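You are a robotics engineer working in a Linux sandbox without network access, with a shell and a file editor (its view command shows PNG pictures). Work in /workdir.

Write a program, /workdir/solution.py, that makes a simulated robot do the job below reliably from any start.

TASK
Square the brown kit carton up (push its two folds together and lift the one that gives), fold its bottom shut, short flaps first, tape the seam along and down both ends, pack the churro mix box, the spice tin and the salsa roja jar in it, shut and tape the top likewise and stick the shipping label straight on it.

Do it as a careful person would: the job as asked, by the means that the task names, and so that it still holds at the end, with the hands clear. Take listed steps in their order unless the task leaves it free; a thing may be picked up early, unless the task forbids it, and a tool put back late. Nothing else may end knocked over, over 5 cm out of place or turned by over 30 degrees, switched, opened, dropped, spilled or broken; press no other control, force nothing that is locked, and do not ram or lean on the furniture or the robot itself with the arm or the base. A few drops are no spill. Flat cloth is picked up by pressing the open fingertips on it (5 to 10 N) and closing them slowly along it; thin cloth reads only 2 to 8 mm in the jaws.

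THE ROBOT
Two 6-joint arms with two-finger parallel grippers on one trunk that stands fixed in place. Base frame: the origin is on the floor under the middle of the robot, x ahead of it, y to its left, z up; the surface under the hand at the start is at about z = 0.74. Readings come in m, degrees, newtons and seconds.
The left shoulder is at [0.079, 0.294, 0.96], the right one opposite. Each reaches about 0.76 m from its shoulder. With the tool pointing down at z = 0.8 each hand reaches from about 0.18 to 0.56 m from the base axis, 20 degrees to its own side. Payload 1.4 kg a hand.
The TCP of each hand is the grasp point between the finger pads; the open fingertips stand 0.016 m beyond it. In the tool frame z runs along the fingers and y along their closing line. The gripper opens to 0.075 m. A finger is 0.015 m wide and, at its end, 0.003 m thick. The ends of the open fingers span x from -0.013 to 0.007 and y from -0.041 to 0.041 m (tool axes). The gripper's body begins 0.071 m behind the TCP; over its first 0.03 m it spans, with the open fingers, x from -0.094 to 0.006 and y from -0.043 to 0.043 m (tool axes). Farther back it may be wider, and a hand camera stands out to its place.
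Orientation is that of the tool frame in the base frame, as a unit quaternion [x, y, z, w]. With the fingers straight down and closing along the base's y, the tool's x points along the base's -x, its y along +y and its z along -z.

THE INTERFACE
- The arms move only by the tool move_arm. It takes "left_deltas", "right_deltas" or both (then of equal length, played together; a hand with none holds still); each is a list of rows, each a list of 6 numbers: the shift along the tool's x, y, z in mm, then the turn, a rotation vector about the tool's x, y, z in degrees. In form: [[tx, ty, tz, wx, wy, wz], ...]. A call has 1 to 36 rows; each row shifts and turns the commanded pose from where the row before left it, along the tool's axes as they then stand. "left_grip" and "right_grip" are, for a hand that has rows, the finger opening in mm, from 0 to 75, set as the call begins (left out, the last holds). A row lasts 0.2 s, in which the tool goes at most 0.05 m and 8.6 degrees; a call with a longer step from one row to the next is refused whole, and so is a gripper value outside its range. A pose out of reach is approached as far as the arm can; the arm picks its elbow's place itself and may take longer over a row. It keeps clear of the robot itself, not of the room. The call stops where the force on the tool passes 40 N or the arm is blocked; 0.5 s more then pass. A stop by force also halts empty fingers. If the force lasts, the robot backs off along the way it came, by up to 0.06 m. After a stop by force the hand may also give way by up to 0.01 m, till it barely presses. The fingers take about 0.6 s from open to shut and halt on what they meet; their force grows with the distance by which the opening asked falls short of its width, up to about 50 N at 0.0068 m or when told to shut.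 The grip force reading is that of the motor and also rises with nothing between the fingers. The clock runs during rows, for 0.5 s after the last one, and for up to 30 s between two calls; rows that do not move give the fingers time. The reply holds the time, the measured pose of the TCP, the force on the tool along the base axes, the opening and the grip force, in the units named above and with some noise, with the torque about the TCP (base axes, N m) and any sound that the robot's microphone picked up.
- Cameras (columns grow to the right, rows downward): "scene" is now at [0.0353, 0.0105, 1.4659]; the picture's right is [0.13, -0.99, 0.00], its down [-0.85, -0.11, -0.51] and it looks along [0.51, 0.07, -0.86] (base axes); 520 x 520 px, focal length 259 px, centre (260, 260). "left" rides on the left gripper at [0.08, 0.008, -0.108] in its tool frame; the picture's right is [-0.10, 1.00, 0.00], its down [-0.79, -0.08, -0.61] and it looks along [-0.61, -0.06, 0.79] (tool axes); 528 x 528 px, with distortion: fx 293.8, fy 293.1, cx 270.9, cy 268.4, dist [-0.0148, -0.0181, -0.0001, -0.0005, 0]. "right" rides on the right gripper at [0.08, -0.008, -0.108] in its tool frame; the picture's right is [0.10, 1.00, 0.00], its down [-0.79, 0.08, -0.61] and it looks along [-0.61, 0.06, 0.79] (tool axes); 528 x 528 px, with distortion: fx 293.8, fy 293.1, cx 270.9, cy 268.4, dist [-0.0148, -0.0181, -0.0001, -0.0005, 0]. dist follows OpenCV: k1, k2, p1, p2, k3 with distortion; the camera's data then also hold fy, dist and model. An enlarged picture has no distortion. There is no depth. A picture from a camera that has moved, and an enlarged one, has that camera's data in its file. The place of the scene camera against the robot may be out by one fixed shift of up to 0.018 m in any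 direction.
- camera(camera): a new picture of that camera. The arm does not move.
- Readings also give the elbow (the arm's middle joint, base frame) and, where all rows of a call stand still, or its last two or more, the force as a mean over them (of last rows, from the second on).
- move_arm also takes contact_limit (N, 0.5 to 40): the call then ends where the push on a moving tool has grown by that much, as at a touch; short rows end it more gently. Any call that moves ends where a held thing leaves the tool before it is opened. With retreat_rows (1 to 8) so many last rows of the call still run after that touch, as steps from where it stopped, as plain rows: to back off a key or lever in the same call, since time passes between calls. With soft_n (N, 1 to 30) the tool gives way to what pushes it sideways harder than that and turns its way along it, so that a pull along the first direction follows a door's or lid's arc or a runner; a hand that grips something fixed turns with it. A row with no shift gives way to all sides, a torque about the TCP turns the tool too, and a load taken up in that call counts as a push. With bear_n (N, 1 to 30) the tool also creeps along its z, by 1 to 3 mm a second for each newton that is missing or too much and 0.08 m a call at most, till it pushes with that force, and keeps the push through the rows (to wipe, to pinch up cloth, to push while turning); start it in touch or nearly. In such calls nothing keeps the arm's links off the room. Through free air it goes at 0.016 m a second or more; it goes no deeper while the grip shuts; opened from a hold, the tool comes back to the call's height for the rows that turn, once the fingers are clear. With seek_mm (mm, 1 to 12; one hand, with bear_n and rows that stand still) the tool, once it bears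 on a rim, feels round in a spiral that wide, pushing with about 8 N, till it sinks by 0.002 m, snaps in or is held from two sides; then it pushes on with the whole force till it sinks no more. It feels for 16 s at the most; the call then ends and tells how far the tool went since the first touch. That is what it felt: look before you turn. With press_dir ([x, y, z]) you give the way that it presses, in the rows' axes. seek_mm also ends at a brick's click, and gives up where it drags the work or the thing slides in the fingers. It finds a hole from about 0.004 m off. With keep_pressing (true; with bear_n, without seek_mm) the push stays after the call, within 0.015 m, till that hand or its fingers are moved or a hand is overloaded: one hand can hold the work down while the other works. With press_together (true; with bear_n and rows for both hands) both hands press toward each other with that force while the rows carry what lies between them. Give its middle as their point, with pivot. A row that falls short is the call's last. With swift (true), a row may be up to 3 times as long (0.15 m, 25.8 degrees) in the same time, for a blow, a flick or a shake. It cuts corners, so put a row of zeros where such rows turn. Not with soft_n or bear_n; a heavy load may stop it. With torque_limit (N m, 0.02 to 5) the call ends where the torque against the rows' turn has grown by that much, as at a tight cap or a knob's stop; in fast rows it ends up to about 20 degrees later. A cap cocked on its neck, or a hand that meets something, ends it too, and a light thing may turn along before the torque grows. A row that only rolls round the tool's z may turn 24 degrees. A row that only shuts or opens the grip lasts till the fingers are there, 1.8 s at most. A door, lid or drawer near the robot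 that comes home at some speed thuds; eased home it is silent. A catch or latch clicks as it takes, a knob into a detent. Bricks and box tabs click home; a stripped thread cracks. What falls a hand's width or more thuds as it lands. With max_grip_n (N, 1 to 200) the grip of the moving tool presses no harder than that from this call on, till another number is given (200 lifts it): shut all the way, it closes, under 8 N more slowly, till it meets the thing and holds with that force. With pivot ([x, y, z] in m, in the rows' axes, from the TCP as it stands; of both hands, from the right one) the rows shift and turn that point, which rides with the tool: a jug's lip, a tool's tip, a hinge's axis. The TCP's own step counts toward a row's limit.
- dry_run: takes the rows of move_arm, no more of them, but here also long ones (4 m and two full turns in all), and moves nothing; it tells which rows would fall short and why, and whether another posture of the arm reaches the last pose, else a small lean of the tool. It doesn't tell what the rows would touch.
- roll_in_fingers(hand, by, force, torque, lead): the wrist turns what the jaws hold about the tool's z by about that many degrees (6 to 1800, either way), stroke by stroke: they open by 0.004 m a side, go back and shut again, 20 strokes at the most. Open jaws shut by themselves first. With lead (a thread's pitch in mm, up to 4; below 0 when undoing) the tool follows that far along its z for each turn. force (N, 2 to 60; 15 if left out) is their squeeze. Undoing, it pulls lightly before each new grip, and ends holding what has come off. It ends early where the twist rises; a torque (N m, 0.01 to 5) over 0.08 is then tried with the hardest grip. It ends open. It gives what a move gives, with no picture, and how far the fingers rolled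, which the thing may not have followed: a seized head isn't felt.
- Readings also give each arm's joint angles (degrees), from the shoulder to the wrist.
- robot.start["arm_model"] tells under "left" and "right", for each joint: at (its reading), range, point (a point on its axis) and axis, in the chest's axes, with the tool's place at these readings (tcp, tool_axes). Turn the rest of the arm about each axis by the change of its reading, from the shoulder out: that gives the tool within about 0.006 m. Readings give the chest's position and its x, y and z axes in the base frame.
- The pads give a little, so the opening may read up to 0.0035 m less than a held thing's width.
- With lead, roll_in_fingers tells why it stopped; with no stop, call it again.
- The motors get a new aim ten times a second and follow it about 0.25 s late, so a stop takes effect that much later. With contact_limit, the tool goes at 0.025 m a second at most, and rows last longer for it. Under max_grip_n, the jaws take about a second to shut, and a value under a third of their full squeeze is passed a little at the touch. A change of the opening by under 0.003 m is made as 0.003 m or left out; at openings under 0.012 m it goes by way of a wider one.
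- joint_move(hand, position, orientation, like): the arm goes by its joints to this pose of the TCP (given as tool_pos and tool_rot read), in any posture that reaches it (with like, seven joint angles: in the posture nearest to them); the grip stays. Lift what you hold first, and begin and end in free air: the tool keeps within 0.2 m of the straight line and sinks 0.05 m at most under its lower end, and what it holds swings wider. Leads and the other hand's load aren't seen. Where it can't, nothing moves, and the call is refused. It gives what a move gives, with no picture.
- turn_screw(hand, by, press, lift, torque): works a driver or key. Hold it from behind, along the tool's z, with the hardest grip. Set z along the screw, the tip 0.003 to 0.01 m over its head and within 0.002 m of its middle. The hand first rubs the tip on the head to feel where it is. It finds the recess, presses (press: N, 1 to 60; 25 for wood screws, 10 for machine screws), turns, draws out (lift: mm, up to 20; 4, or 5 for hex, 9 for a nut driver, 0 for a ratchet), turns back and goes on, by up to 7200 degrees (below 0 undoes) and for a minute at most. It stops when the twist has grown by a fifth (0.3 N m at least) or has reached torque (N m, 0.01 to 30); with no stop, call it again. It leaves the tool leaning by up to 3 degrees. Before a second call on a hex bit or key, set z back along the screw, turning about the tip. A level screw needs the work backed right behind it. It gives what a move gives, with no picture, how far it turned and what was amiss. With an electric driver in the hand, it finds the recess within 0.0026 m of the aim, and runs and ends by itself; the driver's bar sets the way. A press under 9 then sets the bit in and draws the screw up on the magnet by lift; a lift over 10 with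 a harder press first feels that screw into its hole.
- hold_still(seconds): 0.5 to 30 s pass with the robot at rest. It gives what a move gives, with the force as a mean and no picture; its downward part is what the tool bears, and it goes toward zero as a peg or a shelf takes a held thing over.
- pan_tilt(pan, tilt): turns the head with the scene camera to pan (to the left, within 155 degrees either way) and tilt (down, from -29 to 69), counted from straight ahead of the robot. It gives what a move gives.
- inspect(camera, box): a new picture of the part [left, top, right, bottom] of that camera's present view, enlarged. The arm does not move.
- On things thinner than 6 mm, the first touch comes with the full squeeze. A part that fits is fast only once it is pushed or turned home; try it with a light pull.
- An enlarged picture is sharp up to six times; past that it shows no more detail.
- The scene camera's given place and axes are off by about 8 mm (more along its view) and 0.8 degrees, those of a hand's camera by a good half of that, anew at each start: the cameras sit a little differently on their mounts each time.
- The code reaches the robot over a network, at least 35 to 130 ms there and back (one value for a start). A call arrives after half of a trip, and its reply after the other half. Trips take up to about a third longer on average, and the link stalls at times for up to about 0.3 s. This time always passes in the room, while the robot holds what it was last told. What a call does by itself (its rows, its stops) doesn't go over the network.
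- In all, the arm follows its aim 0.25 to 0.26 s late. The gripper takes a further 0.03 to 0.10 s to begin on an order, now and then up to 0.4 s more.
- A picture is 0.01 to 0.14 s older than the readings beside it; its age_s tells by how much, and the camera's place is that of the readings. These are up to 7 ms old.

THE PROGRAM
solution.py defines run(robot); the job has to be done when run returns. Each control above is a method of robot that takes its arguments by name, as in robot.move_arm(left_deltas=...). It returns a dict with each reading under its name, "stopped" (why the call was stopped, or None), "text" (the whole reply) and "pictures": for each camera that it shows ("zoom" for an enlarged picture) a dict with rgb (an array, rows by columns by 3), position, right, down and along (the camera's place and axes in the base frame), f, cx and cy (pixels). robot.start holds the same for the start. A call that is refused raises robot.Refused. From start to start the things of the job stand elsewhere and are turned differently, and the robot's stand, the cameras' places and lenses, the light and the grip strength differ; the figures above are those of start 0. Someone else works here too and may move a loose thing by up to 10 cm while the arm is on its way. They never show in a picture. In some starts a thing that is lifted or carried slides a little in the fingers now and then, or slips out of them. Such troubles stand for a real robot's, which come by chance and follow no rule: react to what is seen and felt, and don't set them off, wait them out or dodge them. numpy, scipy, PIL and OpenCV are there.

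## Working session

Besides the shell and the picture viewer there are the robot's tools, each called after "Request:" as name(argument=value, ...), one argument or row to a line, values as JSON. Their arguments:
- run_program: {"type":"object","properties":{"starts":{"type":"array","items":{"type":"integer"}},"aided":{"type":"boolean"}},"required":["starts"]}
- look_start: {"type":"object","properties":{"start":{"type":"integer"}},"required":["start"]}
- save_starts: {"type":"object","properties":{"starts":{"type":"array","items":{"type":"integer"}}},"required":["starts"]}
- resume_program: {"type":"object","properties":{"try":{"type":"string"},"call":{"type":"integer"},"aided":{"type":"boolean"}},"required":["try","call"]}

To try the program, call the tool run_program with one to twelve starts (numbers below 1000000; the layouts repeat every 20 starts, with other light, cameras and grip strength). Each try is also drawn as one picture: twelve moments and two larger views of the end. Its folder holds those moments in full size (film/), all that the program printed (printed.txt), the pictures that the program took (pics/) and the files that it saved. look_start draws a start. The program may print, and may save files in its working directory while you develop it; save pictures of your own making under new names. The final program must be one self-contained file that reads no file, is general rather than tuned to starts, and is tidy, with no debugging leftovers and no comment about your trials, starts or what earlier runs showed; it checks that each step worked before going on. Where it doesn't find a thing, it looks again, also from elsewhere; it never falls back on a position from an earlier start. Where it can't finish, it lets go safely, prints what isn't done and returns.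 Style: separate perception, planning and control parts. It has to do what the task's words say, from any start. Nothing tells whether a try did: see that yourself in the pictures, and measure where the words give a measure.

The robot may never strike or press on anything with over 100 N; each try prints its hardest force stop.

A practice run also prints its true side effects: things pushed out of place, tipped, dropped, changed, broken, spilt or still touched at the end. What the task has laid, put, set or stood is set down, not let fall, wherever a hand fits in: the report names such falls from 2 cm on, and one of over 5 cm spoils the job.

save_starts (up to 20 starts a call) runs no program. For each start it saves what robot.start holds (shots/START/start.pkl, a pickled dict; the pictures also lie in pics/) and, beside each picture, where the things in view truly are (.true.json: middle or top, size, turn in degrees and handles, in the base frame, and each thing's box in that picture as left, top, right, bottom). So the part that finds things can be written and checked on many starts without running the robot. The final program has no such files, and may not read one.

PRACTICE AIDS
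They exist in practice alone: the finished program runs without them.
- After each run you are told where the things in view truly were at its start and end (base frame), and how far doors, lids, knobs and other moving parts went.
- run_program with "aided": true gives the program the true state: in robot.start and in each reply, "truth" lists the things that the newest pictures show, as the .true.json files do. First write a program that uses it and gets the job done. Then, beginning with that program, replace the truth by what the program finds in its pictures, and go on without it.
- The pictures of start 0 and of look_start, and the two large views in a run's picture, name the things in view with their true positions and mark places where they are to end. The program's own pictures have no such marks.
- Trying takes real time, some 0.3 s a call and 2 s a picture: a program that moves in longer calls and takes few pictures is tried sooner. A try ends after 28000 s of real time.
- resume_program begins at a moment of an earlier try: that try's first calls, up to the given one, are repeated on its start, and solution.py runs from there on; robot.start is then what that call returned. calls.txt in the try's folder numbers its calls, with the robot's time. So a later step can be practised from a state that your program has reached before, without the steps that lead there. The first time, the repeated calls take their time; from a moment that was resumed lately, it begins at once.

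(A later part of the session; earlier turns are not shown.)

```bash
cd /workdir && sed -n '/DONE 0/,/DONE 1/p' runs/069_start44/log.txt | cut -c1-170; W=170 ./tt 069 44 36 135 | grep -v "travel\|rest\|back_off\|relax"
```

```text
[21 24s] DONE 0 finding the things
[25 60s]  confirm tape  True [376 -521 26] [4 5 2]
[35 72s]  confirm tape  True [487 -546 45] [6 9 1]
[38 77s]  see slide_flat/expect_carton 0.69 lying [330 -73 -74] c2 [0 0 0 0] err [-5 2 0] c2 [0 -0 0 0]
[41 86s]  see square_up/slide_flat 0.93 lying [429 -174 -110] c2 [0 0 0 0] err [94 -99 -36] c2 [0 -0 0 0]
[44 90s]  see break_open/expect_carton 0.91 lying [429 -173 -110] c2 [0 0 0 0] err [94 -98 -36] c2 [0 -0 0 0]
[52 110s]  see square_up/square 0.92 lying [416 -194 -108] c2 [0 0 0 0] err [81 -119 -34] c2 [0 -0 0 0]
[52 110s] FAIL _run_code/whole/square_up/square the carton does not stay square
[56 117s]  see whole/recover 0.90 lying [415 -194 -108] c2 [0 0 0 0] err [-4 3 0] c2 [0 -0 0 0]
[59 123s]  see slide_flat/expect_carton 0.85 lying [415 -194 -108] c2 [0 0 0 0] err [-4 3 0] c2 [0 -0 0 0]
[62 129s]  see square_up/slide_flat 0.89 lying [425 -175 -108] c2 [0 0 0 0] err [-3 3 1] c2 [0 -0 0 0]
[65 134s]  see break_open/expect_carton 0.89 lying [424 -175 -108] c2 [0 0 0 0] err [-4 3 1] c2 [0 -0 0 0]
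[73 154s]  see square_up/square 0.93 lying [412 -197 -106] c2 [0 0 0 0] err [-16 -19 3] c2 [0 -0 0 0]
[73 154s] FAIL _run_code/whole/square_up/square the carton does not stay square
[77 161s]  see whole/recover 0.93 lying [412 -197 -106] c2 [0 0 0 0] err [-16 -19 3] c2 [0 -0 0 0]
[80 196s]  see slide_flat/expect_carton 0.84 lying [412 -197 -106] c2 [0 0 0 0] err [-16 -19 3] c2 [0 -0 0 0]
[83 202s]  see square_up/slide_flat 0.88 lying [423 -176 -108] c2 [0 0 0 0] err [-5 2 1] c2 [0 -0 0 0]
[86 206s]  see break_open/expect_carton 0.93 lying [423 -176 -108] c2 [0 0 0 0] err [-5 2 1] c2 [0 -0 0 0]
[94 226s]  see square_up/square 0.89 lying [412 -197 -106] c2 [0 0 0 0] err [-16 -19 3] c2 [0 -0 0 0]
[94 226s] FAIL _run_code/whole/square_up/square the carton does not stay square
[98 233s]  see whole/recover 0.93 lying [412 -197 -106] c2 [0 0 0 0] err [-16 -19 3] c2 [0 -0 0 0]
[101 240s]  see slide_flat/expect_carton 0.86 lying [412 -197 -106] c2 [0 0 0 0] err [-16 -19 3] c2 [0 -0 0 0]
[104 246s]  see square_up/slide_flat 0.93 lying [425 -175 -108] c2 [0 0 0 0] err [-4 3 0] c2 [0 -0 0 0]
[107 251s]  see break_open/expect_carton 0.92 lying [425 -175 -108] c2 [0 0 0 0] err [-4 3 0] c2 [0 -0 0 0]
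[115 271s]  see square_up/square 0.94 lying [413 -200 -106] c2 [0 0 0 0] err [-16 -22 2] c2 [0 -0 0 0]
[115 271s] FAIL _run_code/whole/square_up/square the carton does not stay square
[119 277s]  see whole/recover 0.88 lying [413 -200 -106] c2 [0 0 0 0] err [-16 -22 2] c2 [0 -0 0 0]
[122 284s]  see slide_flat/expect_carton 0.81 lying [413 -200 -106] c2 [0 0 0 0] err [-16 -22 2] c2 [0 -0 0 0]
[125 290s]  see square_up/slide_flat 0.92 lying [423 -175 -107] c2 [0 0 0 0] err [-6 3 1] c2 [0 -0 0 0]
[128 294s]  see break_open/expect_carton 0.90 lying [423 -175 -107] c2 [0 0 0 0] err [-6 3 1] c2 [0 -0 0 0]
[136 315s]  see square_up/square 0.77 lying [423 -158 -109] c90 [0 0 0 0] err [-6 20 -1] c89 [0 -0 0 0]
[136 315s] DONE 1 squaring the carton
39 slide_flat/drive L lag[-2 -1 -5] F[-6 -1 0] w0 R lag[1 -1 -1] F[-0 2 -1] w0 | [335 -75 742] -74 0 c2 [0 -0 0 0]  
45 break_open/drive L lag[-2 -4 -1] F[-0 -9 4] w0 R lag[3 0 2] F[0 -1 5] w6 | [335 -75 742] -74 0 c2 [0 -0 0 0]  
46 break_open/drive L lag[-2 -4 0] F[-1 -4 4] w0 R lag[4 0 0] F[1 -1 3] w6 | [335 -75 742] -74 0 c2 [0 -0 0 0]  
47 break_open/drive L lag[50 -23 10] F[0 7 -2] w0 R lag[-37 -9 24] F[-1 -2 0] w6 | [335 -75 742] -74 0 c2 [0 -0 0 0]  
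48 square/drive L lag[35 -19 1] F[1 5 -0] w0 R lag[-17 -5 3] F[1 0 -1] w6 | [335 -75 742] -74 0 c2 [0 -0 0 0]  
49 square/drive L lag[14 -10 -1] F[1 4 2] w0 R lag[-1 -1 -4] F[1 5 -2] w6 | [335 -75 742] -74 0 c2 [0 -0 0 0]  
51 square/drive L lag[1 -4 -6] F[-1 8 -3] w0 R lag[-1 -0 1] F[-1 -1 0] w6 | [335 -75 742] -74 0 c2 [0 -0 0 0]  
60 slide_flat/drive R lag[3 -0 -1] F[-2 3 -2] w74 | [428 -178 742] -109 0 c2 [0 -0 0 0]  
66 break_open/drive L lag[-1 -4 -1] F[0 0 5] w0 R lag[4 0 2] F[-0 -2 5] w6 | [428 -178 742] -109 0 c2 [0 -0 0 0]  
67 break_open/drive L lag[-1 -4 0] F[-1 -1 4] w0 R lag[4 1 0] F[-1 -2 3] w6 | [428 -178 742] -109 0 c2 [0 -0 0 0]  
68 break_open/drive L lag[48 -23 8] F[-1 3 -1] w0 R lag[-38 -9 23] F[2 3 -1] w6 | [428 -178 742] -109 0 c2 [0 -0 0 0]  
69 square/drive L lag[35 -19 0] F[1 3 1] w0 R lag[-17 -4 3] F[2 4 -2] w6 | [428 -178 742] -109 0 c2 [0 -0 0 0]  
70 square/drive L lag[15 -11 -1] F[2 -2 2] w0 R lag[-1 -3 -3] F[1 1 1] w6 | [428 -178 742] -109 0 c2 [0 -0 0 0]  
72 square/drive L lag[1 -4 -5] F[2 -8 1] w0 R lag[-0 -2 1] F[-3 -3 -0] w6 | [428 -178 742] -109 0 c2 [0 -0 0 0]  
81 slide_flat/drive R lag[1 -1 -1] F[-1 2 -2] w75 | [428 -178 742] -109 0 c2 [0 -0 0 0]  
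87 break_open/drive L lag[-1 -5 -1] F[-1 -4 4] w0 R lag[4 -0 2] F[1 -0 5] w6 | [428 -178 742] -109 0 c2 [0 -0 0 0]  
88 break_open/drive L lag[-1 -6 -0] F[-2 -7 6] w0 R lag[4 -0 0] F[-1 -1 3] w6 | [428 -178 742] -109 0 c2 [0 -0 0 0]  
89 break_open/drive L lag[48 -23 9] F[-2 -6 2] w0 R lag[-38 -8 23] F[2 1 -3] w6 | [428 -178 742] -109 0 c2 [0 -0 0 0]  
90 square/drive L lag[34 -19 1] F[2 8 -2] w0 R lag[-18 -5 3] F[0 0 0] w6 | [428 -178 742] -109 0 c2 [0 -0 0 0]  
91 square/drive L lag[15 -11 -1] F[1 -1 2] w0 R lag[-1 -1 -3] F[-0 -2 1] w6 | [428 -178 742] -109 0 c2 [0 -0 0 0]  
93 square/drive L lag[2 -3 -4] F[0 1 -3] w0 R lag[-1 -0 2] F[-3 -3 0] w6 | [428 -178 742] -109 0 c2 [0 -0 0 0]  
102 slide_flat/drive R lag[3 -0 -1] F[-4 3 -2] w75 | [428 -178 742] -109 0 c2 [0 -0 0 0]  
108 break_open/drive L lag[1 -6 -1] F[-1 -9 7] w0 R lag[3 0 2] F[1 1 3] w6 | [429 -178 742] -108 0 c2 [0 -0 0 0]  
109 break_open/drive L lag[0 -6 0] F[-1 -3 3] w0 R lag[3 0 0] F[1 1 4] w6 | [429 -178 742] -108 0 c2 [0 -0 0 0]  
110 break_open/drive L lag[49 -25 6] F[-1 -1 1] w0 R lag[-38 -8 23] F[0 0 -1] w6 | [429 -178 742] -108 0 c2 [0 -0 0 0]  
111 square/drive L lag[34 -19 1] F[1 0 -1] w0 R lag[-18 -4 3] F[-1 -1 1] w6 | [429 -178 742] -108 0 c2 [0 -0 0 0]  
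112 square/drive L lag[16 -11 -0] F[2 0 3] w0 R lag[-2 -1 -2] F[-0 -1 2] w6 | [429 -178 742] -108 0 c2 [0 -0 0 0]  
114 square/drive L lag[3 -4 -6] F[-1 5 -2] w0 R lag[-1 -1 2] F[-1 -3 -1] w6 | [429 -178 742] -108 0 c2 [0 -0 0 0]  
123 slide_flat/drive R lag[2 -0 -1] F[-3 4 -2] w75 | [429 -178 742] -108 0 c2 [0 -0 0 0]  
129 break_open/drive L lag[0 -4 -1] F[0 -2 3] w0 R lag[5 -1 2] F[1 1 2] w5 | [429 -178 742] -108 0 c2 [0 -0 0 0]  
130 break_open/drive L lag[1 -5 -0] F[-1 -7 6] w0 R lag[4 -0 -0] F[-0 0 4] w5 | [429 -178 742] -108 0 c2 [0 -0 0 0]  
131 break_open/drive L lag[11 -5 3] F[-11 8 -1] w0 R lag[-10 -3 8] F[12 2 -1] w5 | [429 -178 742] -108 0 c11 [0 -0 0 0]  
132 square/drive L lag[9 -4 1] F[-5 7 1] w0 R lag[-6 -4 1] F[6 1 3] w5 | [429 -178 742] -108 0 c51 [0 -0 0 0]  
133 square/drive L lag[2 -3 -1] F[-3 -4 5] w0 R lag[5 -2 4] F[7 -3 5] w6 | [429 -178 742] -108 0 c135 [0 -0 0 0]  
135 square/drive L lag[3 -5 -6] F[-0 8 -3] w0 R lag[-1 -1 2] F[-2 -4 0] w6 | [429 -178 742] -108 0 c89 [0 -0 0 0]  
```

```bash
cd /workdir && sed -n '/^\[6[0-9] /,/DONE 1/p' runs/069_start48/log.txt | cut -c1-170 | head -30; W=200 ./tt 069 48 70 84; W=200 ./tt 069 48 548 564 | grep -v "label \["; grep -A3 "^556 " runs/069_start48/stops.txt | cut -c1-100; grep -A22 "^556 " runs/069_start48/stops.txt | grep "right_" | cut -c1-120 | tail -8
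```

```text
[60 105s]  confirm churr True [462 -72 -165] [-1 -1 -1]
[69 120s]  confirm churr True [560 189 90] [-1 -0 -1]
[73 127s]  confirm tape  True [376 -632 -0] [0 1 -0]
[77 132s] FAIL carry/put/travel/reaching a pose is out of the right arm's reach
  !stopped move_arm stopped in row 1 (right hand): the held thing left the tool; the commanded pose is now the measured one
[78 133s] FAIL relax/stroke/drive/halt stopped in row 1 (right hand): the held thing left the tool; the commanded pose is now the measured one
[82 140s] FAIL whole/recover/let_go/put the tape gun has slipped out of the fingers
[85 142s]  see whole/recover 0.91 lying [512 -252 -91] c2 [0 0 0 0] err [-2 -1 -0] c2 [0 -0 0 0]
[88 142s]  confirm tape  found [363 -649 1] [-7 1 1]
[92 153s]  confirm tape  True [369 -651 -0] [-1 -1 -0]
[102 164s]  confirm tape  True [480 -655 0] [-1 -0 -1]
[104 168s]  see slide_flat/expect_carton 0.85 lying [511 -252 -91] c2 [0 0 0 0] err [-3 -1 -0] c2 [0 -0 0 0]
[107 175s]  see square_up/slide_flat 0.95 lying [432 -237 -101] c2 [0 0 0 0] err [-3 -2 -0] c2 [0 -0 0 0]
[110 180s]  see break_open/expect_carton 0.96 lying [433 -237 -101] c2 [0 0 0 0] err [-2 -2 -0] c2 [0 -0 0 0]
[118 200s]  see square_up/square 0.70 lying [425 -218 -110] c89 [0 0 0 0] err [-1 -1 -0] c90 [1 -0 0 0]
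[118 200s] DONE 1 squaring the carton
70 rest/travel/drive L lag[3 1 -2] F[-1 0 0] w75 | [514 -251 742] -91 0 c2 [0 -0 0 0]  
71 take/travel/drive R lag[2 -2 4] F[-0 -1 0] w75 | [514 -251 742] -91 0 c2 [0 -0 0 0]  
74 take/drive R lag[-0 -1 2] F[-1 -2 -0] w75 | [514 -251 742] -91 0 c2 [0 -0 0 0]  
75 carry/take/grip R lag[1 0 2] F[-0 -0 -0] w22 | [514 -251 742] -91 0 c2 [0 -0 0 0]  
76 take/drive R lag[5 11 12] F[-0 -0 -3] w28 | [514 -251 742] -91 0 c2 [0 -0 0 0]  
78 relax/drive L lag[0 0 0] F[-0 -1 -1] w75 R lag[0 0 0] F[-1 -1 -0] w0 | [514 -251 742] -91 0 c2 [0 -0 0 0]  ROW 1 (right hand): the held thing left the tool
80 put/travel/drive R lag[-2 3 8] F[-2 -3 0] w0 | [514 -251 742] -91 0 c2 [0 -0 0 0]  
82 put/drive R lag[-8 -9 21] F[2 2 1] w0 | [514 -251 742] -91 0 c2 [0 -0 0 0]  
83 relax/drive L lag[0 -0 0] F[1 0 -0] w75 R lag[-0 -2 0] F[-0 -0 -1] w0 | [514 -251 742] -91 0 c2 [0 -0 0 0]  
84 rest/travel/drive R lag[3 1 0] F[0 1 -0] w0 | [514 -251 742] -91 0 c2 [0 -0 0 0]  
550 rest/travel/drive L lag[-2 -2 -1] F[-1 4 3] w8 R lag[5 -4 -5] F[1 -2 5] w40 | [523 -217 792] -76 90 c88 [90 90 90 92]  
551 lay_label/drive R lag[3 -1 -3] F[1 1 -1] w40 | [523 -217 792] -76 90 c88 [90 90 90 92]  
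552 stick_label/lay_label/grip R lag[3 -0 -1] F[-0 1 0] w56 | [523 -217 792] -76 90 c88 [90 90 90 92]  
553 lay_label/drive R lag[3 -1 -1] F[-1 -3 -1] w56 | [523 -217 792] -76 90 c88 [90 90 90 92]  
554 lay_label/drive R lag[3 -2 -3] F[1 1 -1] w56 | [523 -217 792] -76 90 c88 [90 90 90 92]  
555 stick_label/lay_label/grip R lag[3 -1 -1] F[-1 1 0] w16 | [523 -217 792] -76 90 c88 [90 90 90 92]  
558 lay_label/drive R lag[0 0 0] F[-0 1 0] w16 | [523 -217 792] -76 90 c88 [90 90 90 92]  ROW 23 (right hand): the force on the tool passed its limit at 40 N (the readings are from after the stop)
559 relax/drive L lag[0 0 0] F[-0 1 0] w8 R lag[-0 -0 -0] F[0 -0 0] w16 | [523 -217 792] -76 90 c88 [90 90 90 92]  
560 back_off/drive R lag[0 -2 -3] F[-0 -1 -1] w16 | [523 -217 792] -76 90 c88 [90 90 90 92]  
561 rest/travel/drive R lag[1 -0 -1] F[-2 -0 -4] w16 | [523 -217 792] -76 90 c88 [90 90 90 92]  
556 move_arm {'right_deltas': [[0.2, -0.1, 12.0, 0.0, 0.0, 0.0], [0.2, -0.1, 10.0, 0.0, 0.0, 0.0], [
 clock: 916.6
left_tool_pos: [0.2112, 0.5214, 1.0312]
left_tool_rot: [-0.469, 0.88, 0.039, 0.069]
right_tool_pos: [0.4188, -0.2724, 0.8596]
right_tool_rot: [0.633, 0.774, -0.013, 0.009]
right_contact_force: [0.8, 0.4, 0.5]
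right_moment: [0.0, -0.01, -0.01]
right_gripper_width: 0.016
right_grasp_force: 0.5
right_joint angles: [-1.5, 25.8, 0.0, 100.5, 53.8, 91.9, 77.1]
right_elbow: [0.1951, -0.3041, 1.198]
```

```bash
cd /workdir && grep -n "def " src/54_carton.py | head -50; sed -n '/^SKID/,/^def plan_sliding/p' src/54_carton.py | head -130; for s in 40 46 49 50 52 53 55 48 58 51 59; do grep "break_open/drive" runs/069_start$s/trace.txt | tail -2 | cut -c1-110 | awk '{printf "%s ", $0} END {print ""}' | sed 's/break_open.drive//g; s/F\[[^]]*\]//g'; done
```

```text
12:def poses_of(aims):
16:def fold_aim(carton, hand, style, along, up, force=(0, 0), lean=51):
24:def raising(carton, styles, corner, push, slack=0.):
33:def skidding(carton, styles, off, up, push=0., press=0.):
39:def squaring_strokes(carton, styles):
44:def plan_squaring(places, table, solids):
63:def attitudes(directions, rolls=range(0, 360, 30)):
67:def cone(axis, angles):
73:def touching(hand, strokes, boards, solids, width=0., spare=0.):
86:def at_tips(axes, points, tip=fingertip()):
94:def approached(strokes, shifts, steps=(0,)):
101:def graded(merits, dislikes):
105:def pick(strokes, merits, dislikes):
110:def strained(hand, poses, forces):
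120:def pick_pair(strokes, scores, balls, enough=.03, forces=None):
144:def slanted(normal, slants, rolls=range(0, 360, 30)):
150:def sliding_way(flat, goal, solids):
155:    def way(bow):
158:    def score(bow):
165:def plan_sliding(start, goal, table, solids):
169:    def presses(hand, alongs, slants, width):
187:def turning_path(start, goal, angle, lift):
202:def plan_flap_grip(carton, end, wall, path, bends, solids):
226:def plan_leading(start, goal, solids):
241:def plan_standing(lying, goal, solids):
261:def plan_turning(start, goal, angle, solids):
280:def on_flap(carton, wall, angle, radius, along=0.):
289:def against_flap(carton, wall, steps, axes, along):
304:def plan_creasing(carton, wall, solids):
314:def plan_overbending(carton, solids):
343:def ploughs(carton, hand, axes):
349:def plan_long_flaps(carton, solids):
354:    def boards(far, near):
357:    def awkward(pushes, best, span):
360:    def weak(hand, poses):
363:    def steady(strokes, *forces):
382:    def twisted(share, least=0):
404:def gun_pose(roller, way, elevation):
421:def on_seam(carton, along, elevation, off=0.):
431:def plan_taping(carton, solids):
456:def tapability(carton, solids):
SKID = .006  # so far open, the right hand's lower finger rides on the table and the upper one meets the fold
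FOLD_TIPS = {LEFT: fingertip(0, -1), RIGHT: fingertip(SKID, 1)}
SQUEEZE, CARTON_WEIGHT = 10., .9


def poses_of(aims):
    return np.array([aim.T for aim in aims])


def fold_aim(carton, hand, style, along, up, force=(0, 0), lean=51):
    """A fingertip at a place in the carton's cross-section."""
    tilt, skew = style
    R = rot(Z, skew) @ rot(X, tilt) @ frame(SIDE[hand] * sin(lean) * X - cos(lean) * Z, -Y)
    return Aim(carton.ground @ placed(R, FOLD_TIPS[hand], np.array([along, 0, up])),
               carton.ground[:3, :3] @ [force[0], 0, force[1]], FOLD_TIPS[hand])


def raising(carton, styles, corner, push, slack=0.):
    """Both hands on the two folds at this corner angle, pushed toward each other."""
    fold = np.array([LENGTH / 2, BOARD]) + (BREADTH + slack) * np.array([cos(corner), sin(corner)])
    force = push * unit(fold + [LENGTH / 2, 0])
    lean = np.interp(corner, [50, 100], [51, 62])
    return {LEFT: fold_aim(carton, LEFT, styles[LEFT], -LENGTH / 2 - slack, .002, (force[0], -3), lean),
            RIGHT: fold_aim(carton, RIGHT, styles[RIGHT], *fold, -force)}


def skidding(carton, styles, off, up, push=0., press=0.):
    """Both hands beside the folds of the flat carton."""
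    return {LEFT: fold_aim(carton, LEFT, styles[LEFT], -LENGTH / 2 - off, .002 + up, (push, -press)),
            RIGHT: fold_aim(carton, RIGHT, styles[RIGHT], LENGTH / 2 + BREADTH + off, .007 + up, (-push, -press))}


def squaring_strokes(carton, styles):
    steps = [skidding(carton, styles, .02, up) for up in (.04, 0)] + [raising(carton, styles, c, 0) for c in (30, 70, 100, 135)]
    return {hand: poses_of([step[hand] for step in steps]) for hand in HANDS}


def plan_squaring(places, table, solids):
    """For each place of the flat carton: each hand's tilt and skew for squaring it there, and a score."""
    styles = {LEFT: [(tilt, skew) for tilt in (0, 10, 20) for skew in (-15, 0, 15)], RIGHT: [(0, skew) for skew in (-25, -12, 0)]}
    origin = Carton((0, 0, 0), corner=FLAT)
    strokes = {hand: np.array([squaring_strokes(origin, dict.fromkeys(HANDS, style))[hand] for style in styles[hand]])
               for hand in HANDS}
    dislikes = {hand: np.abs(np.array(styles[hand]) - [10 * (hand == LEFT), 0]).sum(1) / 100 for hand in HANDS}
    outline = edge_points(origin.faces())
    for place in places:
        T = planar(*place, 0)
        room = clearance(apply(T, outline), 0, solids[1:])
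        if min(apply(T, [[-.14, 0, 0], [.29, 0, 0]])[:, 0]) < table[0] + .04 or room < .001:
            yield None, -9
        else:
            scores = {hand: graded(merit(hand, T @ strokes[hand], hand_balls(0), solids, .005), dislikes[hand]) for hand in HANDS}
            yield ({hand: styles[hand][scores[hand].argmax()] for hand in HANDS},
                   sum(score.max() for score in scores.values()) - 40 * max(.016 - room, 0))


def attitudes(directions, rolls=range(0, 360, 30)):
    return np.array([frame(z, Z + .01 * Y) @ rot(Z, roll) for z in directions for roll in rolls])


def cone(axis, angles):
    """Directions at these angles from an axis."""
    axes = frame(axis, np.array([.3, .5, .8]))
    return [axes @ (sin(a) * heading(b) + cos(a) * Z) for a in angles for b in np.arange(0, 360, min(360, 15 / (sin(a) + .01)))]


def touching(hand, strokes, boards, solids, width=0., spare=0.):
    """The merit of strokes (n, steps, 4, 4) in which only the tips may touch each step's boards, or come within the spare distance."""
    balls = hand_balls(width)
    merits = merit(hand, strokes, balls, solids, .012)
    away = np.linalg.norm(balls[:, None, :3] - [fingertip(width, finger) for finger in (-1, 1)], axis=-1).min(1)
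    body = np.c_[balls[:, :3], balls[:, 3] + np.minimum(.08 * away - .002, .004)][away > .012]
    for k, step in enumerate(boards):
        keep = merits > 0
        middles, radii = arm_balls(hand, inverse(hand, strokes[keep, k])[0], body)
        merits[keep] = np.minimum(merits[keep], (clearance(middles, radii, step) + .005 - spare) / (.008 + spare))
    return merits


def at_tips(axes, points, tip=fingertip()):
    """Tool poses (n, steps, 4, 4) with axes (n, steps or 1, 3, 3) that have the tip at the points (steps, 3)."""
    axes = np.broadcast_to(axes, (len(axes), len(points), 3, 3))
    poses = np.broadcast_to(np.eye(4), axes.shape[:2] + (4, 4)).copy()
    poses[..., :3, :3], poses[..., :3, 3] = axes, points - axes @ tip
    return poses


def approached(strokes, shifts, steps=(0,)):
    """Strokes (n, steps, 4, 4) followed by the poses from which they are begun or to which they are left."""
    extra = strokes[:, steps].copy()
    extra[..., :3, 3] += shifts
    return np.concatenate([strokes, extra], 1)


def graded(merits, dislikes):
    return np.where(merits > 0, merits - dislikes, -9)


def pick(strokes, merits, dislikes):
    scores = graded(merits, dislikes)
    return strokes[scores.argmax()], scores.max()


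def strained(hand, poses, forces):
    """The joint angles that are commanded for the fingertips to exert the forces, and the share of each that they then exert."""
    q = inverse(hand, poses)[0]
    yielding, share = straining(hand, q, fingertip(), forces)
    return q + yielding, share


STRAINED_SLACK = .012  # the robot keeps the commanded postures apart as well, but they need less room


def pick_pair(strokes, scores, balls, enough=.03, forces=None):
    """The best stroke of each hand among those in which the two arms keep apart, step by step."""
    best, bodies = {}, {}
    for hand in HANDS:
        usable = np.flatnonzero(scores[hand] > -9)
        if not len(usable):
            return None, -9
        poses = strokes[hand][usable]
        q = np.stack([inverse(hand, poses)[0]] + ([strained(hand, poses, forces[hand][usable])[0]] if forces else []), 1)
        middles, radii = arm_balls(hand, q, balls[hand])
        intrusion = (radii - SIDE[hand] * middles[..., 1]).max(-1).mean((1, 2))
        chosen = np.union1d(*(np.argsort(weight * intrusion - scores[hand][usable])[:12] for weight in (0, 25)))
        best[hand], bodies[hand] = usable[chosen], (middles[chosen], radii)
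    slack = STRAINED_SLACK * np.arange(1 + bool(forces))
    room = np.array([(apart((middles, bodies[LEFT][1]), bodies[RIGHT]).min(-1) + slack).min(-1) for middles in bodies[LEFT][0]])
    joint = graded(np.minimum(1.5 * room / enough - .5, 1), 1 - (scores[LEFT][best[LEFT], None] + scores[RIGHT][best[RIGHT]]) / 2)
    chosen = np.unravel_index(joint.argmax(), joint.shape)
```

```bash
cd /workdir && python - <<'E'
import cv2,glob,numpy as np
rows=[]
for s in (44,46,49,50,52,53,55,48,58,59):
    fs=sorted(glob.glob(f'runs/069_start{s}/snap_*.png'))[-3:]
    ims=[]
    for f in fs:
        im=cv2.imread(f);h,w=im.shape[:2]
        if f[-5] in 'lr': im=im[int(h*.12):int(h*.72),int(w*.2):int(w*.8)]
        im=cv2.resize(im,(250,250),interpolation=cv2.INTER_AREA);ims.append(im)
    r=np.hstack(ims);cv2.putText(r,str(s),(5,20),0,.7,(0,0,255),2);rows.append(r)
cv2.imwrite('m.png',np.vstack([np.hstack(rows[k:k+2]) for k in range(0,10,2)]))
E
```

```text
(no output)
```

View /workdir/m.png

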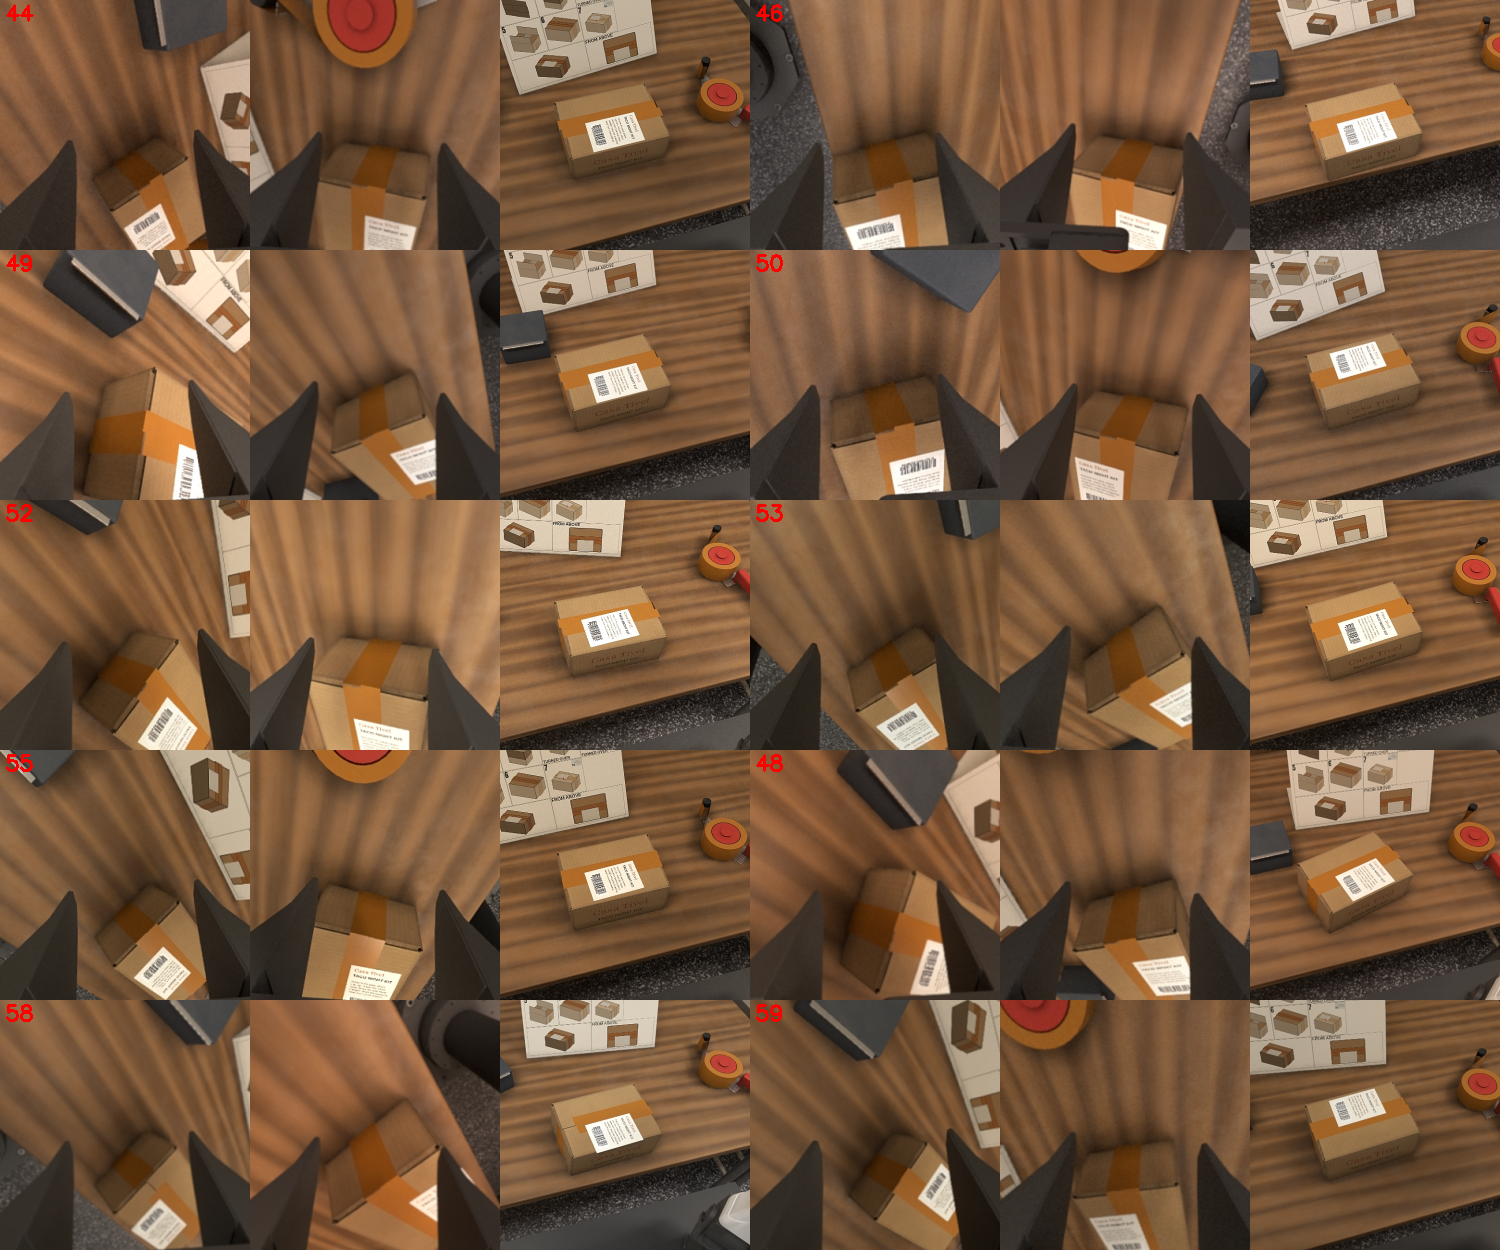

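```bash
cd /workdir && python - <<'E'
import cv2,glob,numpy as np
ims=[]
for s in (58,52,53):
    fs=sorted(glob.glob(f'runs/069_start{s}/snap_*.png'))[-3:]
    a=cv2.imread(fs[2]);h,w=a.shape[:2];a=a[int(h*.25):int(h*.8),int(w*.17):int(w*.72)]
    b=cv2.imread(fs[0]);b=b[180:420,140:380]
    ims.append(np.vstack([cv2.resize(x,(460,460),interpolation=cv2.INTER_CUBIC) for x in (a,b)]))
cv2.imwrite('m.png',np.hstack(ims))
E
sed -n '/DONE 7/,/DONE 8/p' runs/069_start58/log.txt | grep "bear\|sight" | cut -c1-150; sed -n '/^def gun_pose/,/^def plan_taping/p' src/54_carton.py;  sed -n '/^def plan_taping/,$p' src/54_carton.py
```

```text
[441 709s] sight [] 0  at [103 2 62] true [106 7 51] box[3 -0 1] F [-0 -1 -0] e [5 -0 4]
[443 712s] bear [-98 100 2] -8  at [101 5 16] true [101 11 16] box[3 0 1] F [-2 6 -8] e [8 3 -3]
[446 716s] bear [-185 112 2] 0  at [126 2 -44] true [128 6 -46] box[3 -0 1] F [-3 2 -2] e [7 3 -4]
[448 718s] bear [-185 112] 4 RIP at [125 1 -44] true [128 6 -47] box[3 -0 1] F [-7 1 -1] e [11 3 -4]
[449 719s] bear [-145 112 6] -0 RIP at [126 -1 -8] true [129 1 -9] box[3 1 1] F [-7 2 -1] e [11 3 -4]
[451 722s] bear [-98 100 2] -1 RIP at [101 -1 16] true [99 4 15] box[3 1 1] F [-1 3 -5] e [11 3 -4]
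[453 725s] bear [-98 100] 2  at [101 -3 16] true [98 2 15] box[3 1 1] F [-1 3 -9] e [11 3 -3]
[454 726s] bear [-60 95 6] 1 RIP at [69 1 16] true [68 7 15] box[3 1 1] F [-1 0 -7] e [11 3 -2]
[455 727s] bear [-20 92 6] 0 RIP at [19 -2 16] true [20 5 15] box[3 1 1] F [-1 2 -8] e [11 3 -1]
[458 734s] bear [18 68 6] 3 RIP at [-23 -3 15] true [-24 7 14] box[3 1 1] F [-1 1 -6] e [12 3 3]
[459 736s] bear [55 40 6] 5 RIP at [-53 -1 15] true [-59 12 14] box[3 1 1] F [-1 0 -5] e [13 4 11]
[460 738s] bear [92 6 6] 3 RIP at [-90 1 16] true [-102 17 10] box[3 1 1] F [-1 -0 -6] e [12 4 17]
[466 749s] bear [145 10 2] 10 RIP at [-126 -4 -3] true [-131 12 -14] box[3 -0 1] F [1 -0 -0] e [2 4 17]
[469 751s] bear [145 10 2] 1  at [-126 -0 -4] true [-131 16 -13] box[3 -0 1] F [2 0 -1] e [1 4 17]
[472 752s] bear [145 10] 2  at [-126 -0 -3] true [-130 17 -13] box[3 0 1] F [6 -0 -1] e [-1 4 17]
[473 754s] bear [185 10 6] 0  at [-126 -0 -37] true [-128 16 -45] box[3 0 1] F [7 0 -2] e [-1 4 17]
[477 757s] bear [145 10 2] -1  at [-126 -0 -6] true [-130 16 -17] box[3 -1 1] F [3 0 -0] e [0 4 17]
[480 759s] bear [145 10] 1  at [-126 -0 -4] true [-129 17 -13] box[3 -1 1] F [6 -0 -0] e [-1 4 17]
[481 760s] bear [185 10 7] 1  at [-126 1 -34] true [-131 19 -44] box[3 -1 1] F [7 -0 -2] e [-2 4 17]
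[485]  crowded ['wrapd', 'bear'] ['row 2: the arm would meet the other arm']
[486]  crowded ['wrapd', 'bear'] ['row 1: the arm would meet the other arm']
[488 763s] bear [145 10 2] -3  at [-126 -12 -6] true [-129 4 -17] box[2 1 1] F [2 0 -0] e [1 4 17]
[491 765s] bear [145 10] 2  at [-126 -14 -3] true [-129 5 -12] box[2 -0 1] F [6 0 -1] e [-1 4 17]
[492 766s] bear [185 10 7] 3 RIP at [-125 -15 -34] true [-132 2 -43] box[-0 -4 -1] F [6 0 -2] e [-4 4 17]
def gun_pose(roller, way, elevation):
    """The upright gun with its roller at a point; at elevation 0 the handle leads along the way."""
    u = -(way * cos(elevation) + Z * sin(elevation))
    v = Z * cos(elevation) - way * sin(elevation)
    return placed(np.c_[u, v, np.cross(u, v)], ROLLER, roller)


BEND = np.pi / 2 * ROLLER_RADIUS  # the roller's way round an edge
BRINK, TAIL = END + BEND + .012, END + BEND + .052  # where the tape is pressed on a wall, from above down
FIRST_WALL, LAST_WALLS = 112, (2, 10, 18, 26)  # the gun's elevation on the right wall, and the choices on the left one
TAPE_WAY = [[(-TAIL, FIRST_WALL), (-BRINK, FIRST_WALL)], [(-END + .016, 100), (-.06, 95), (-.02, 92)],
            [(-.02, 92), (.018, 68), (.055, 40), (END - .022, 6)]]  # places and elevations up to the left wall
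CUTTING = [(TAIL + .015, 40, .008), (TAIL + .015, 65, .02), (TAIL + .015, 65, .05)]
TAPING_GRASP = gun_grasp(1, -2)
LAYING, HOLDING = 6.5, np.array([-2.5, 0, -17])  # the forces with which tape is rolled on, and the carton held against that


def on_seam(carton, along, elevation, off=0.):
    """The gun with its roller on the tape's way, counted from the middle toward the left end, and the way to press."""
    past = abs(along) - END
    angle = 90 * np.clip(past / BEND, 0, 1)
    normal = -np.sign(along) * sin(angle) * X + cos(angle) * Z
    touch = np.array([-np.clip(along, -END, END), 0, BOARD - max(past - BEND, 0)])
    roller = apply(carton.lid, touch + (ROLLER_RADIUS + off) * normal)
    return gun_pose(roller, -carton.lid[:3, 0], elevation), -carton.lid[:3, :3] @ normal


def plan_taping(carton, solids):
def plan_taping(carton, solids):
    """The gun's elevation on the left wall, and the left hand's hold on the top meanwhile."""
    axes = attitudes(cone(-Z, (0, 15, 28, 40, 50)))
    spots = np.array(list(itertools.product((-.08, -.045, 0), (-.05, 0, .04), [BOARD])))
    holds = np.concatenate([at_tips(axes[:, None], apply(carton.lid, [spot])) for spot in spots])
    merits = touching(LEFT, approached(holds, .03 * Z), [sheets(carton.but(short=90, long=90).faces())], solids)
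    holds, spots, merits = holds[merits > 0, 0], spots.repeat(len(axes), 0)[merits > 0], merits[merits > 0]
    force, bare = carton.lid[:3, :3] @ HOLDING, hand_balls(gripped_width(GUN))
    commanded, share = strained(LEFT, holds, force)
    lefts = [arm_balls(LEFT, q, hand_balls(0)) for q in (inverse(LEFT, holds)[0], commanded)]
    dislikes = 1.2 * (1 + holds[:, 2, 2]) + 2 * np.abs(spots[:, 1]) + 3 * (1 - share)
    plans = []
    for last in LAST_WALLS * bool(len(holds)):
        steps = [on_seam(carton, along, last, off) for along, off in ((END + BEND, .02), (BRINK, 0), (TAIL + .012, 0))]
        q, margin = inverse(RIGHT, np.array([gun @ TAPING_GRASP for gun, _ in steps]))
        pressing = q + straining(RIGHT, q, apply(inv(TAPING_GRASP), ROLLER), (LAYING + 1) * steps[-1][1])[0]
        rights = arm_balls(RIGHT, q, np.vstack([bare, thing_balls(GUN, inv(TAPING_GRASP))])), arm_balls(RIGHT, np.vstack([q, pressing]), bare)
        own = min(clearance(*rights[1], PLATFORM).min() / .015, (margin.min() - 2) / 8, 1)
        if own > 0:
            room = np.min([apart(left, (middle, radii)) for left, (middles, radii) in zip(lefts, rights) for middle in middles], 0)
            hold, score = pick(holds, np.minimum(np.minimum(merits, own), (room - .012) / .022), dislikes)
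            plans.append(((last, Aim(hold, force)), score))
    return max(plans, key=lambda plan: plan[1], default=(None, -9))


def tapability(carton, solids):
    """Positive where both arms can shut and tape the carton, even if it turns a little meanwhile."""
    cartons = [carton.but(place=carton.place + [0, 0, yaw]) for yaw in (-4, 2)]
    guns = [on_seam(turned, *step)[0] for turned in cartons for step in (*sum(TAPE_WAY, []), *CUTTING)]
    return min((inverse(RIGHT, guns @ TAPING_GRASP)[1].min() - 3) / 10, *(plan_taping(turned, solids)[1] + .2 for turned in cartons),
               plan_long_flaps(carton, solids)[1])
```

View /workdir/m.png

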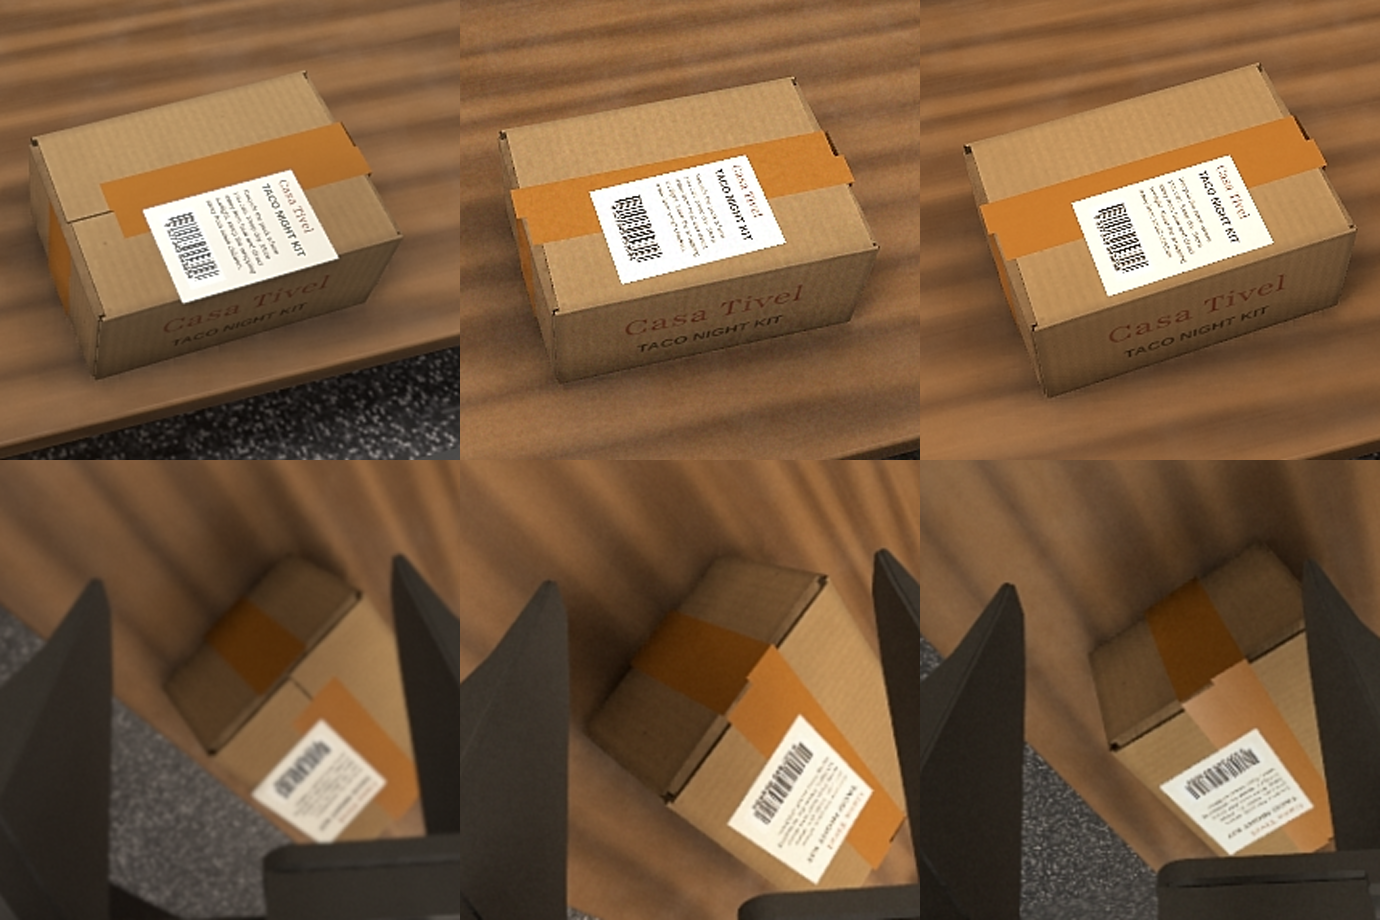

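```bash
cd /workdir && python - <<'E'
import re,glob,numpy as np
rows=[]
for d in sorted(glob.glob('runs/06[59]_start*')):
    cur=None
    for l in open(d+'/log.txt'):
        m=re.match(r'\[\d+ \d+s\] (sight|bear) \[([^\]]*)\] \S+ (RIP)? ?at \[([^\]]*)\] true \[([^\]]*)\] box\[([^\]]*)\]',l)
        if not m: continue
        if m[1]=='sight': cur={};rows.append((d[-11:],cur))
        elif cur is not None:
            a=m[2].split()
            if len(a)==3 and a[2] in '67': cur.setdefault(int(a[0]),(int(m[5].split()[1]),int(m[4].split()[1]),int(m[6].split()[0]),bool(m[3])))
ks=(-145,-60,-20,18,55,92,185)
A=[]
for d,c in rows:
    if all(k in c for k in ks):
        A.append([c[k][0] for k in ks])
        print(d,' '.join('%3d%s'%(c[k][0],' ' if c[k][3] else '!') for k in ks),' believed',' '.join('%3d'%c[k][1] for k in ks[3:]))
A=np.array(A);print(A.mean(0).round(1),A.std(0).round(1),len(A))
E
grep -n "LABEL_SIZE =\|^END\|FLANK =" src/*.py; sed -n '/^def find_hub/,/^def find_droop/p' src/35_find.py
```

```text
065_start21   3    6    2    2    1    2   -1   believed  -1   0   1  -1
065_start21   5    4    4    5    6    7    4   believed  -1   0   1  -2
065_start22  -2    1    0   -2   -6   -7  -11   believed   1   0   1   0
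065_start23   2    5    4    5    5    4    2   believed   0   0   1   0
065_start23   4    6    5    5    4    6    3   believed   1   1   2  -2
065_start28  -1    3    3    5    4    9    5   believed   0   0   2  -1
065_start28   2    5    5    7    9    9    7   believed   2   2   3   0
065_start34  -6    0   -1    0   -2    2   -4   believed   2   0   3  -2
065_start34   1    2    3    3    0    1   -4   believed   3   2   3  -1
065_start36  -6    1   -3    1   -3   -3  -10   believed   2   1   3   0
065_start36  -4    0   -1    1   -1    0   -3   believed   4   3   5   2
065_start37   0    3    0   -2   -3   -3   -5   believed   0   0   2   0
065_start37   0   -1    0    3    3    7    3   believed   1   1   3   1
065_start38   1    5    7   10   13   19   20!  believed  -2  -1   0  -1
065_start38   1    0    2    4    8   15   10   believed  -2  -1   2  -1
/065_start5  -7   -5   -5   -5   -9   -9  -16!  believed   2   0   2  -1
/065_start5  11   12   12    9    5    5    1   believed   1  -1   2  -3
/065_start7   0    3    0    1   -3   -2   -8   believed   2   0   3  -2
/065_start7  -2    2    2   -2   -1    1   -5   believed   1   2   5   0
069_start40  -5   -4   -3   -2   -3    0   -5   believed   1   1   4   2
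069_start44   3    4    3    3    3    4    1   believed   2   2   2   1
069_start44   1    1    2    3    2    6    3   believed   1   1   3  -1
069_start46   6   10    6    5    3    4   -7   believed   1   1   3  -1
069_start46   8    6    5    7    3    5    1   believed   1   0   2  -1
069_start48 -10   -6   -4    0    3    7    2   believed   1   1   3   0
069_start48  -1    6    6    6   12   16   11   believed   0   2   4   0
069_start49  -8   -7   -7   -6   -8   -6  -10   believed   0  -1   2  -2
069_start49   6    9    5    5    6    6    2   believed   0   0   2  -2
069_start50   1    2    2    4    4    7    4   believed   0   1   0   1
069_start50   4    8    4    7    9   11   10   believed  -2  -1   2   0
069_start51   1    3    2    4    8   10    8   believed   0   0   0  -1
069_start52 -11   -6   -5   -4   -5   -2   -6   believed   1   0   1  -3
069_start52   5    1    1    3    2    4    2   believed  -2  -4  -1  -2
069_start53   0    2    2    7    6   11   11   believed  -2  -2   0  -1
069_start53   4    4    3    5    6    9    9   believed  -2  -3   0  -2
069_start55  -6    0   -1   -3   -2   -1   -3   believed   0   0   1  -1
069_start55  -2    6    3    7    7    5   -2   believed   5   3   3  -4
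069_start58   2    7    7   10   11   15   15!  believed  -1   2   1   0
069_start58   1    7    5    7   12   17   16!  believed  -3  -1   1   0
069_start59  -8   -7   -8   -8   -8   -5   -9   believed   1   0   4   1
069_start59  -1    1   -4    0   -2    2   -3   believed   1  -1   0  -2
[-0.2  2.4  1.5  2.7  2.4  4.6  0.9] [4.8 4.5 4.1 4.3 5.6 6.5 7.9] 41
src/20_things.py:12:END = LENGTH / 2 + BOARD
src/20_things.py:13:FLANK = BREADTH / 2 + BOARD
src/20_things.py:98:LABEL_SIZE = np.array([.076, .114, 0])
def find_hub(view, gun):
    """How far the hub of the gun with about this pose lies off, across the line of sight, and how well it fits."""
    disc = apply(gun, drum(HUB_RADIUS, 0, HUB, 24)[24:])
    across = frame(apply(gun, HUB) - view.T[:3, 3], X)[:, :2].T
    rings = apply(gun, [HUB + share * HUB_RADIUS * heading(a) for share in (.5, .85, 1.25) for a in range(0, 360, 15)])
    shifts = np.array(list(itertools.product(np.arange(-.036, .037, .003), repeat=2)))
    paint, clear = view.look("red", rings + (shifts @ across)[:, None])
    start = shifts[((2 * paint - 1) * clear * np.repeat([1, 1, -1], 24)).sum(1).argmax()]
    middle = apply(gun, HUB)
    values, share, count = fit_edges([view], lambda v: middle + (disc - middle) * v[2] + v[:2] @ across, "red",
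                                     [*start, 1], (.01, .01, .01), (.006, .004))
    return values[:2], across, share * min(1, count / 12)


def drooped(held, angle):
    """The gun's pose in the tool frame after it has pivoted between the pads."""
    return pose(0 * Z, rot(Y, -angle)) @ held


def find_droop(view, tool, held):
```

```bash
cd /workdir && ls pics | head -30; sed -n '/^def paints\|^PAINTS\|^def paint/,/^class Edges/p' src/30_vision.py | head -90
```

```text
(no output)
```

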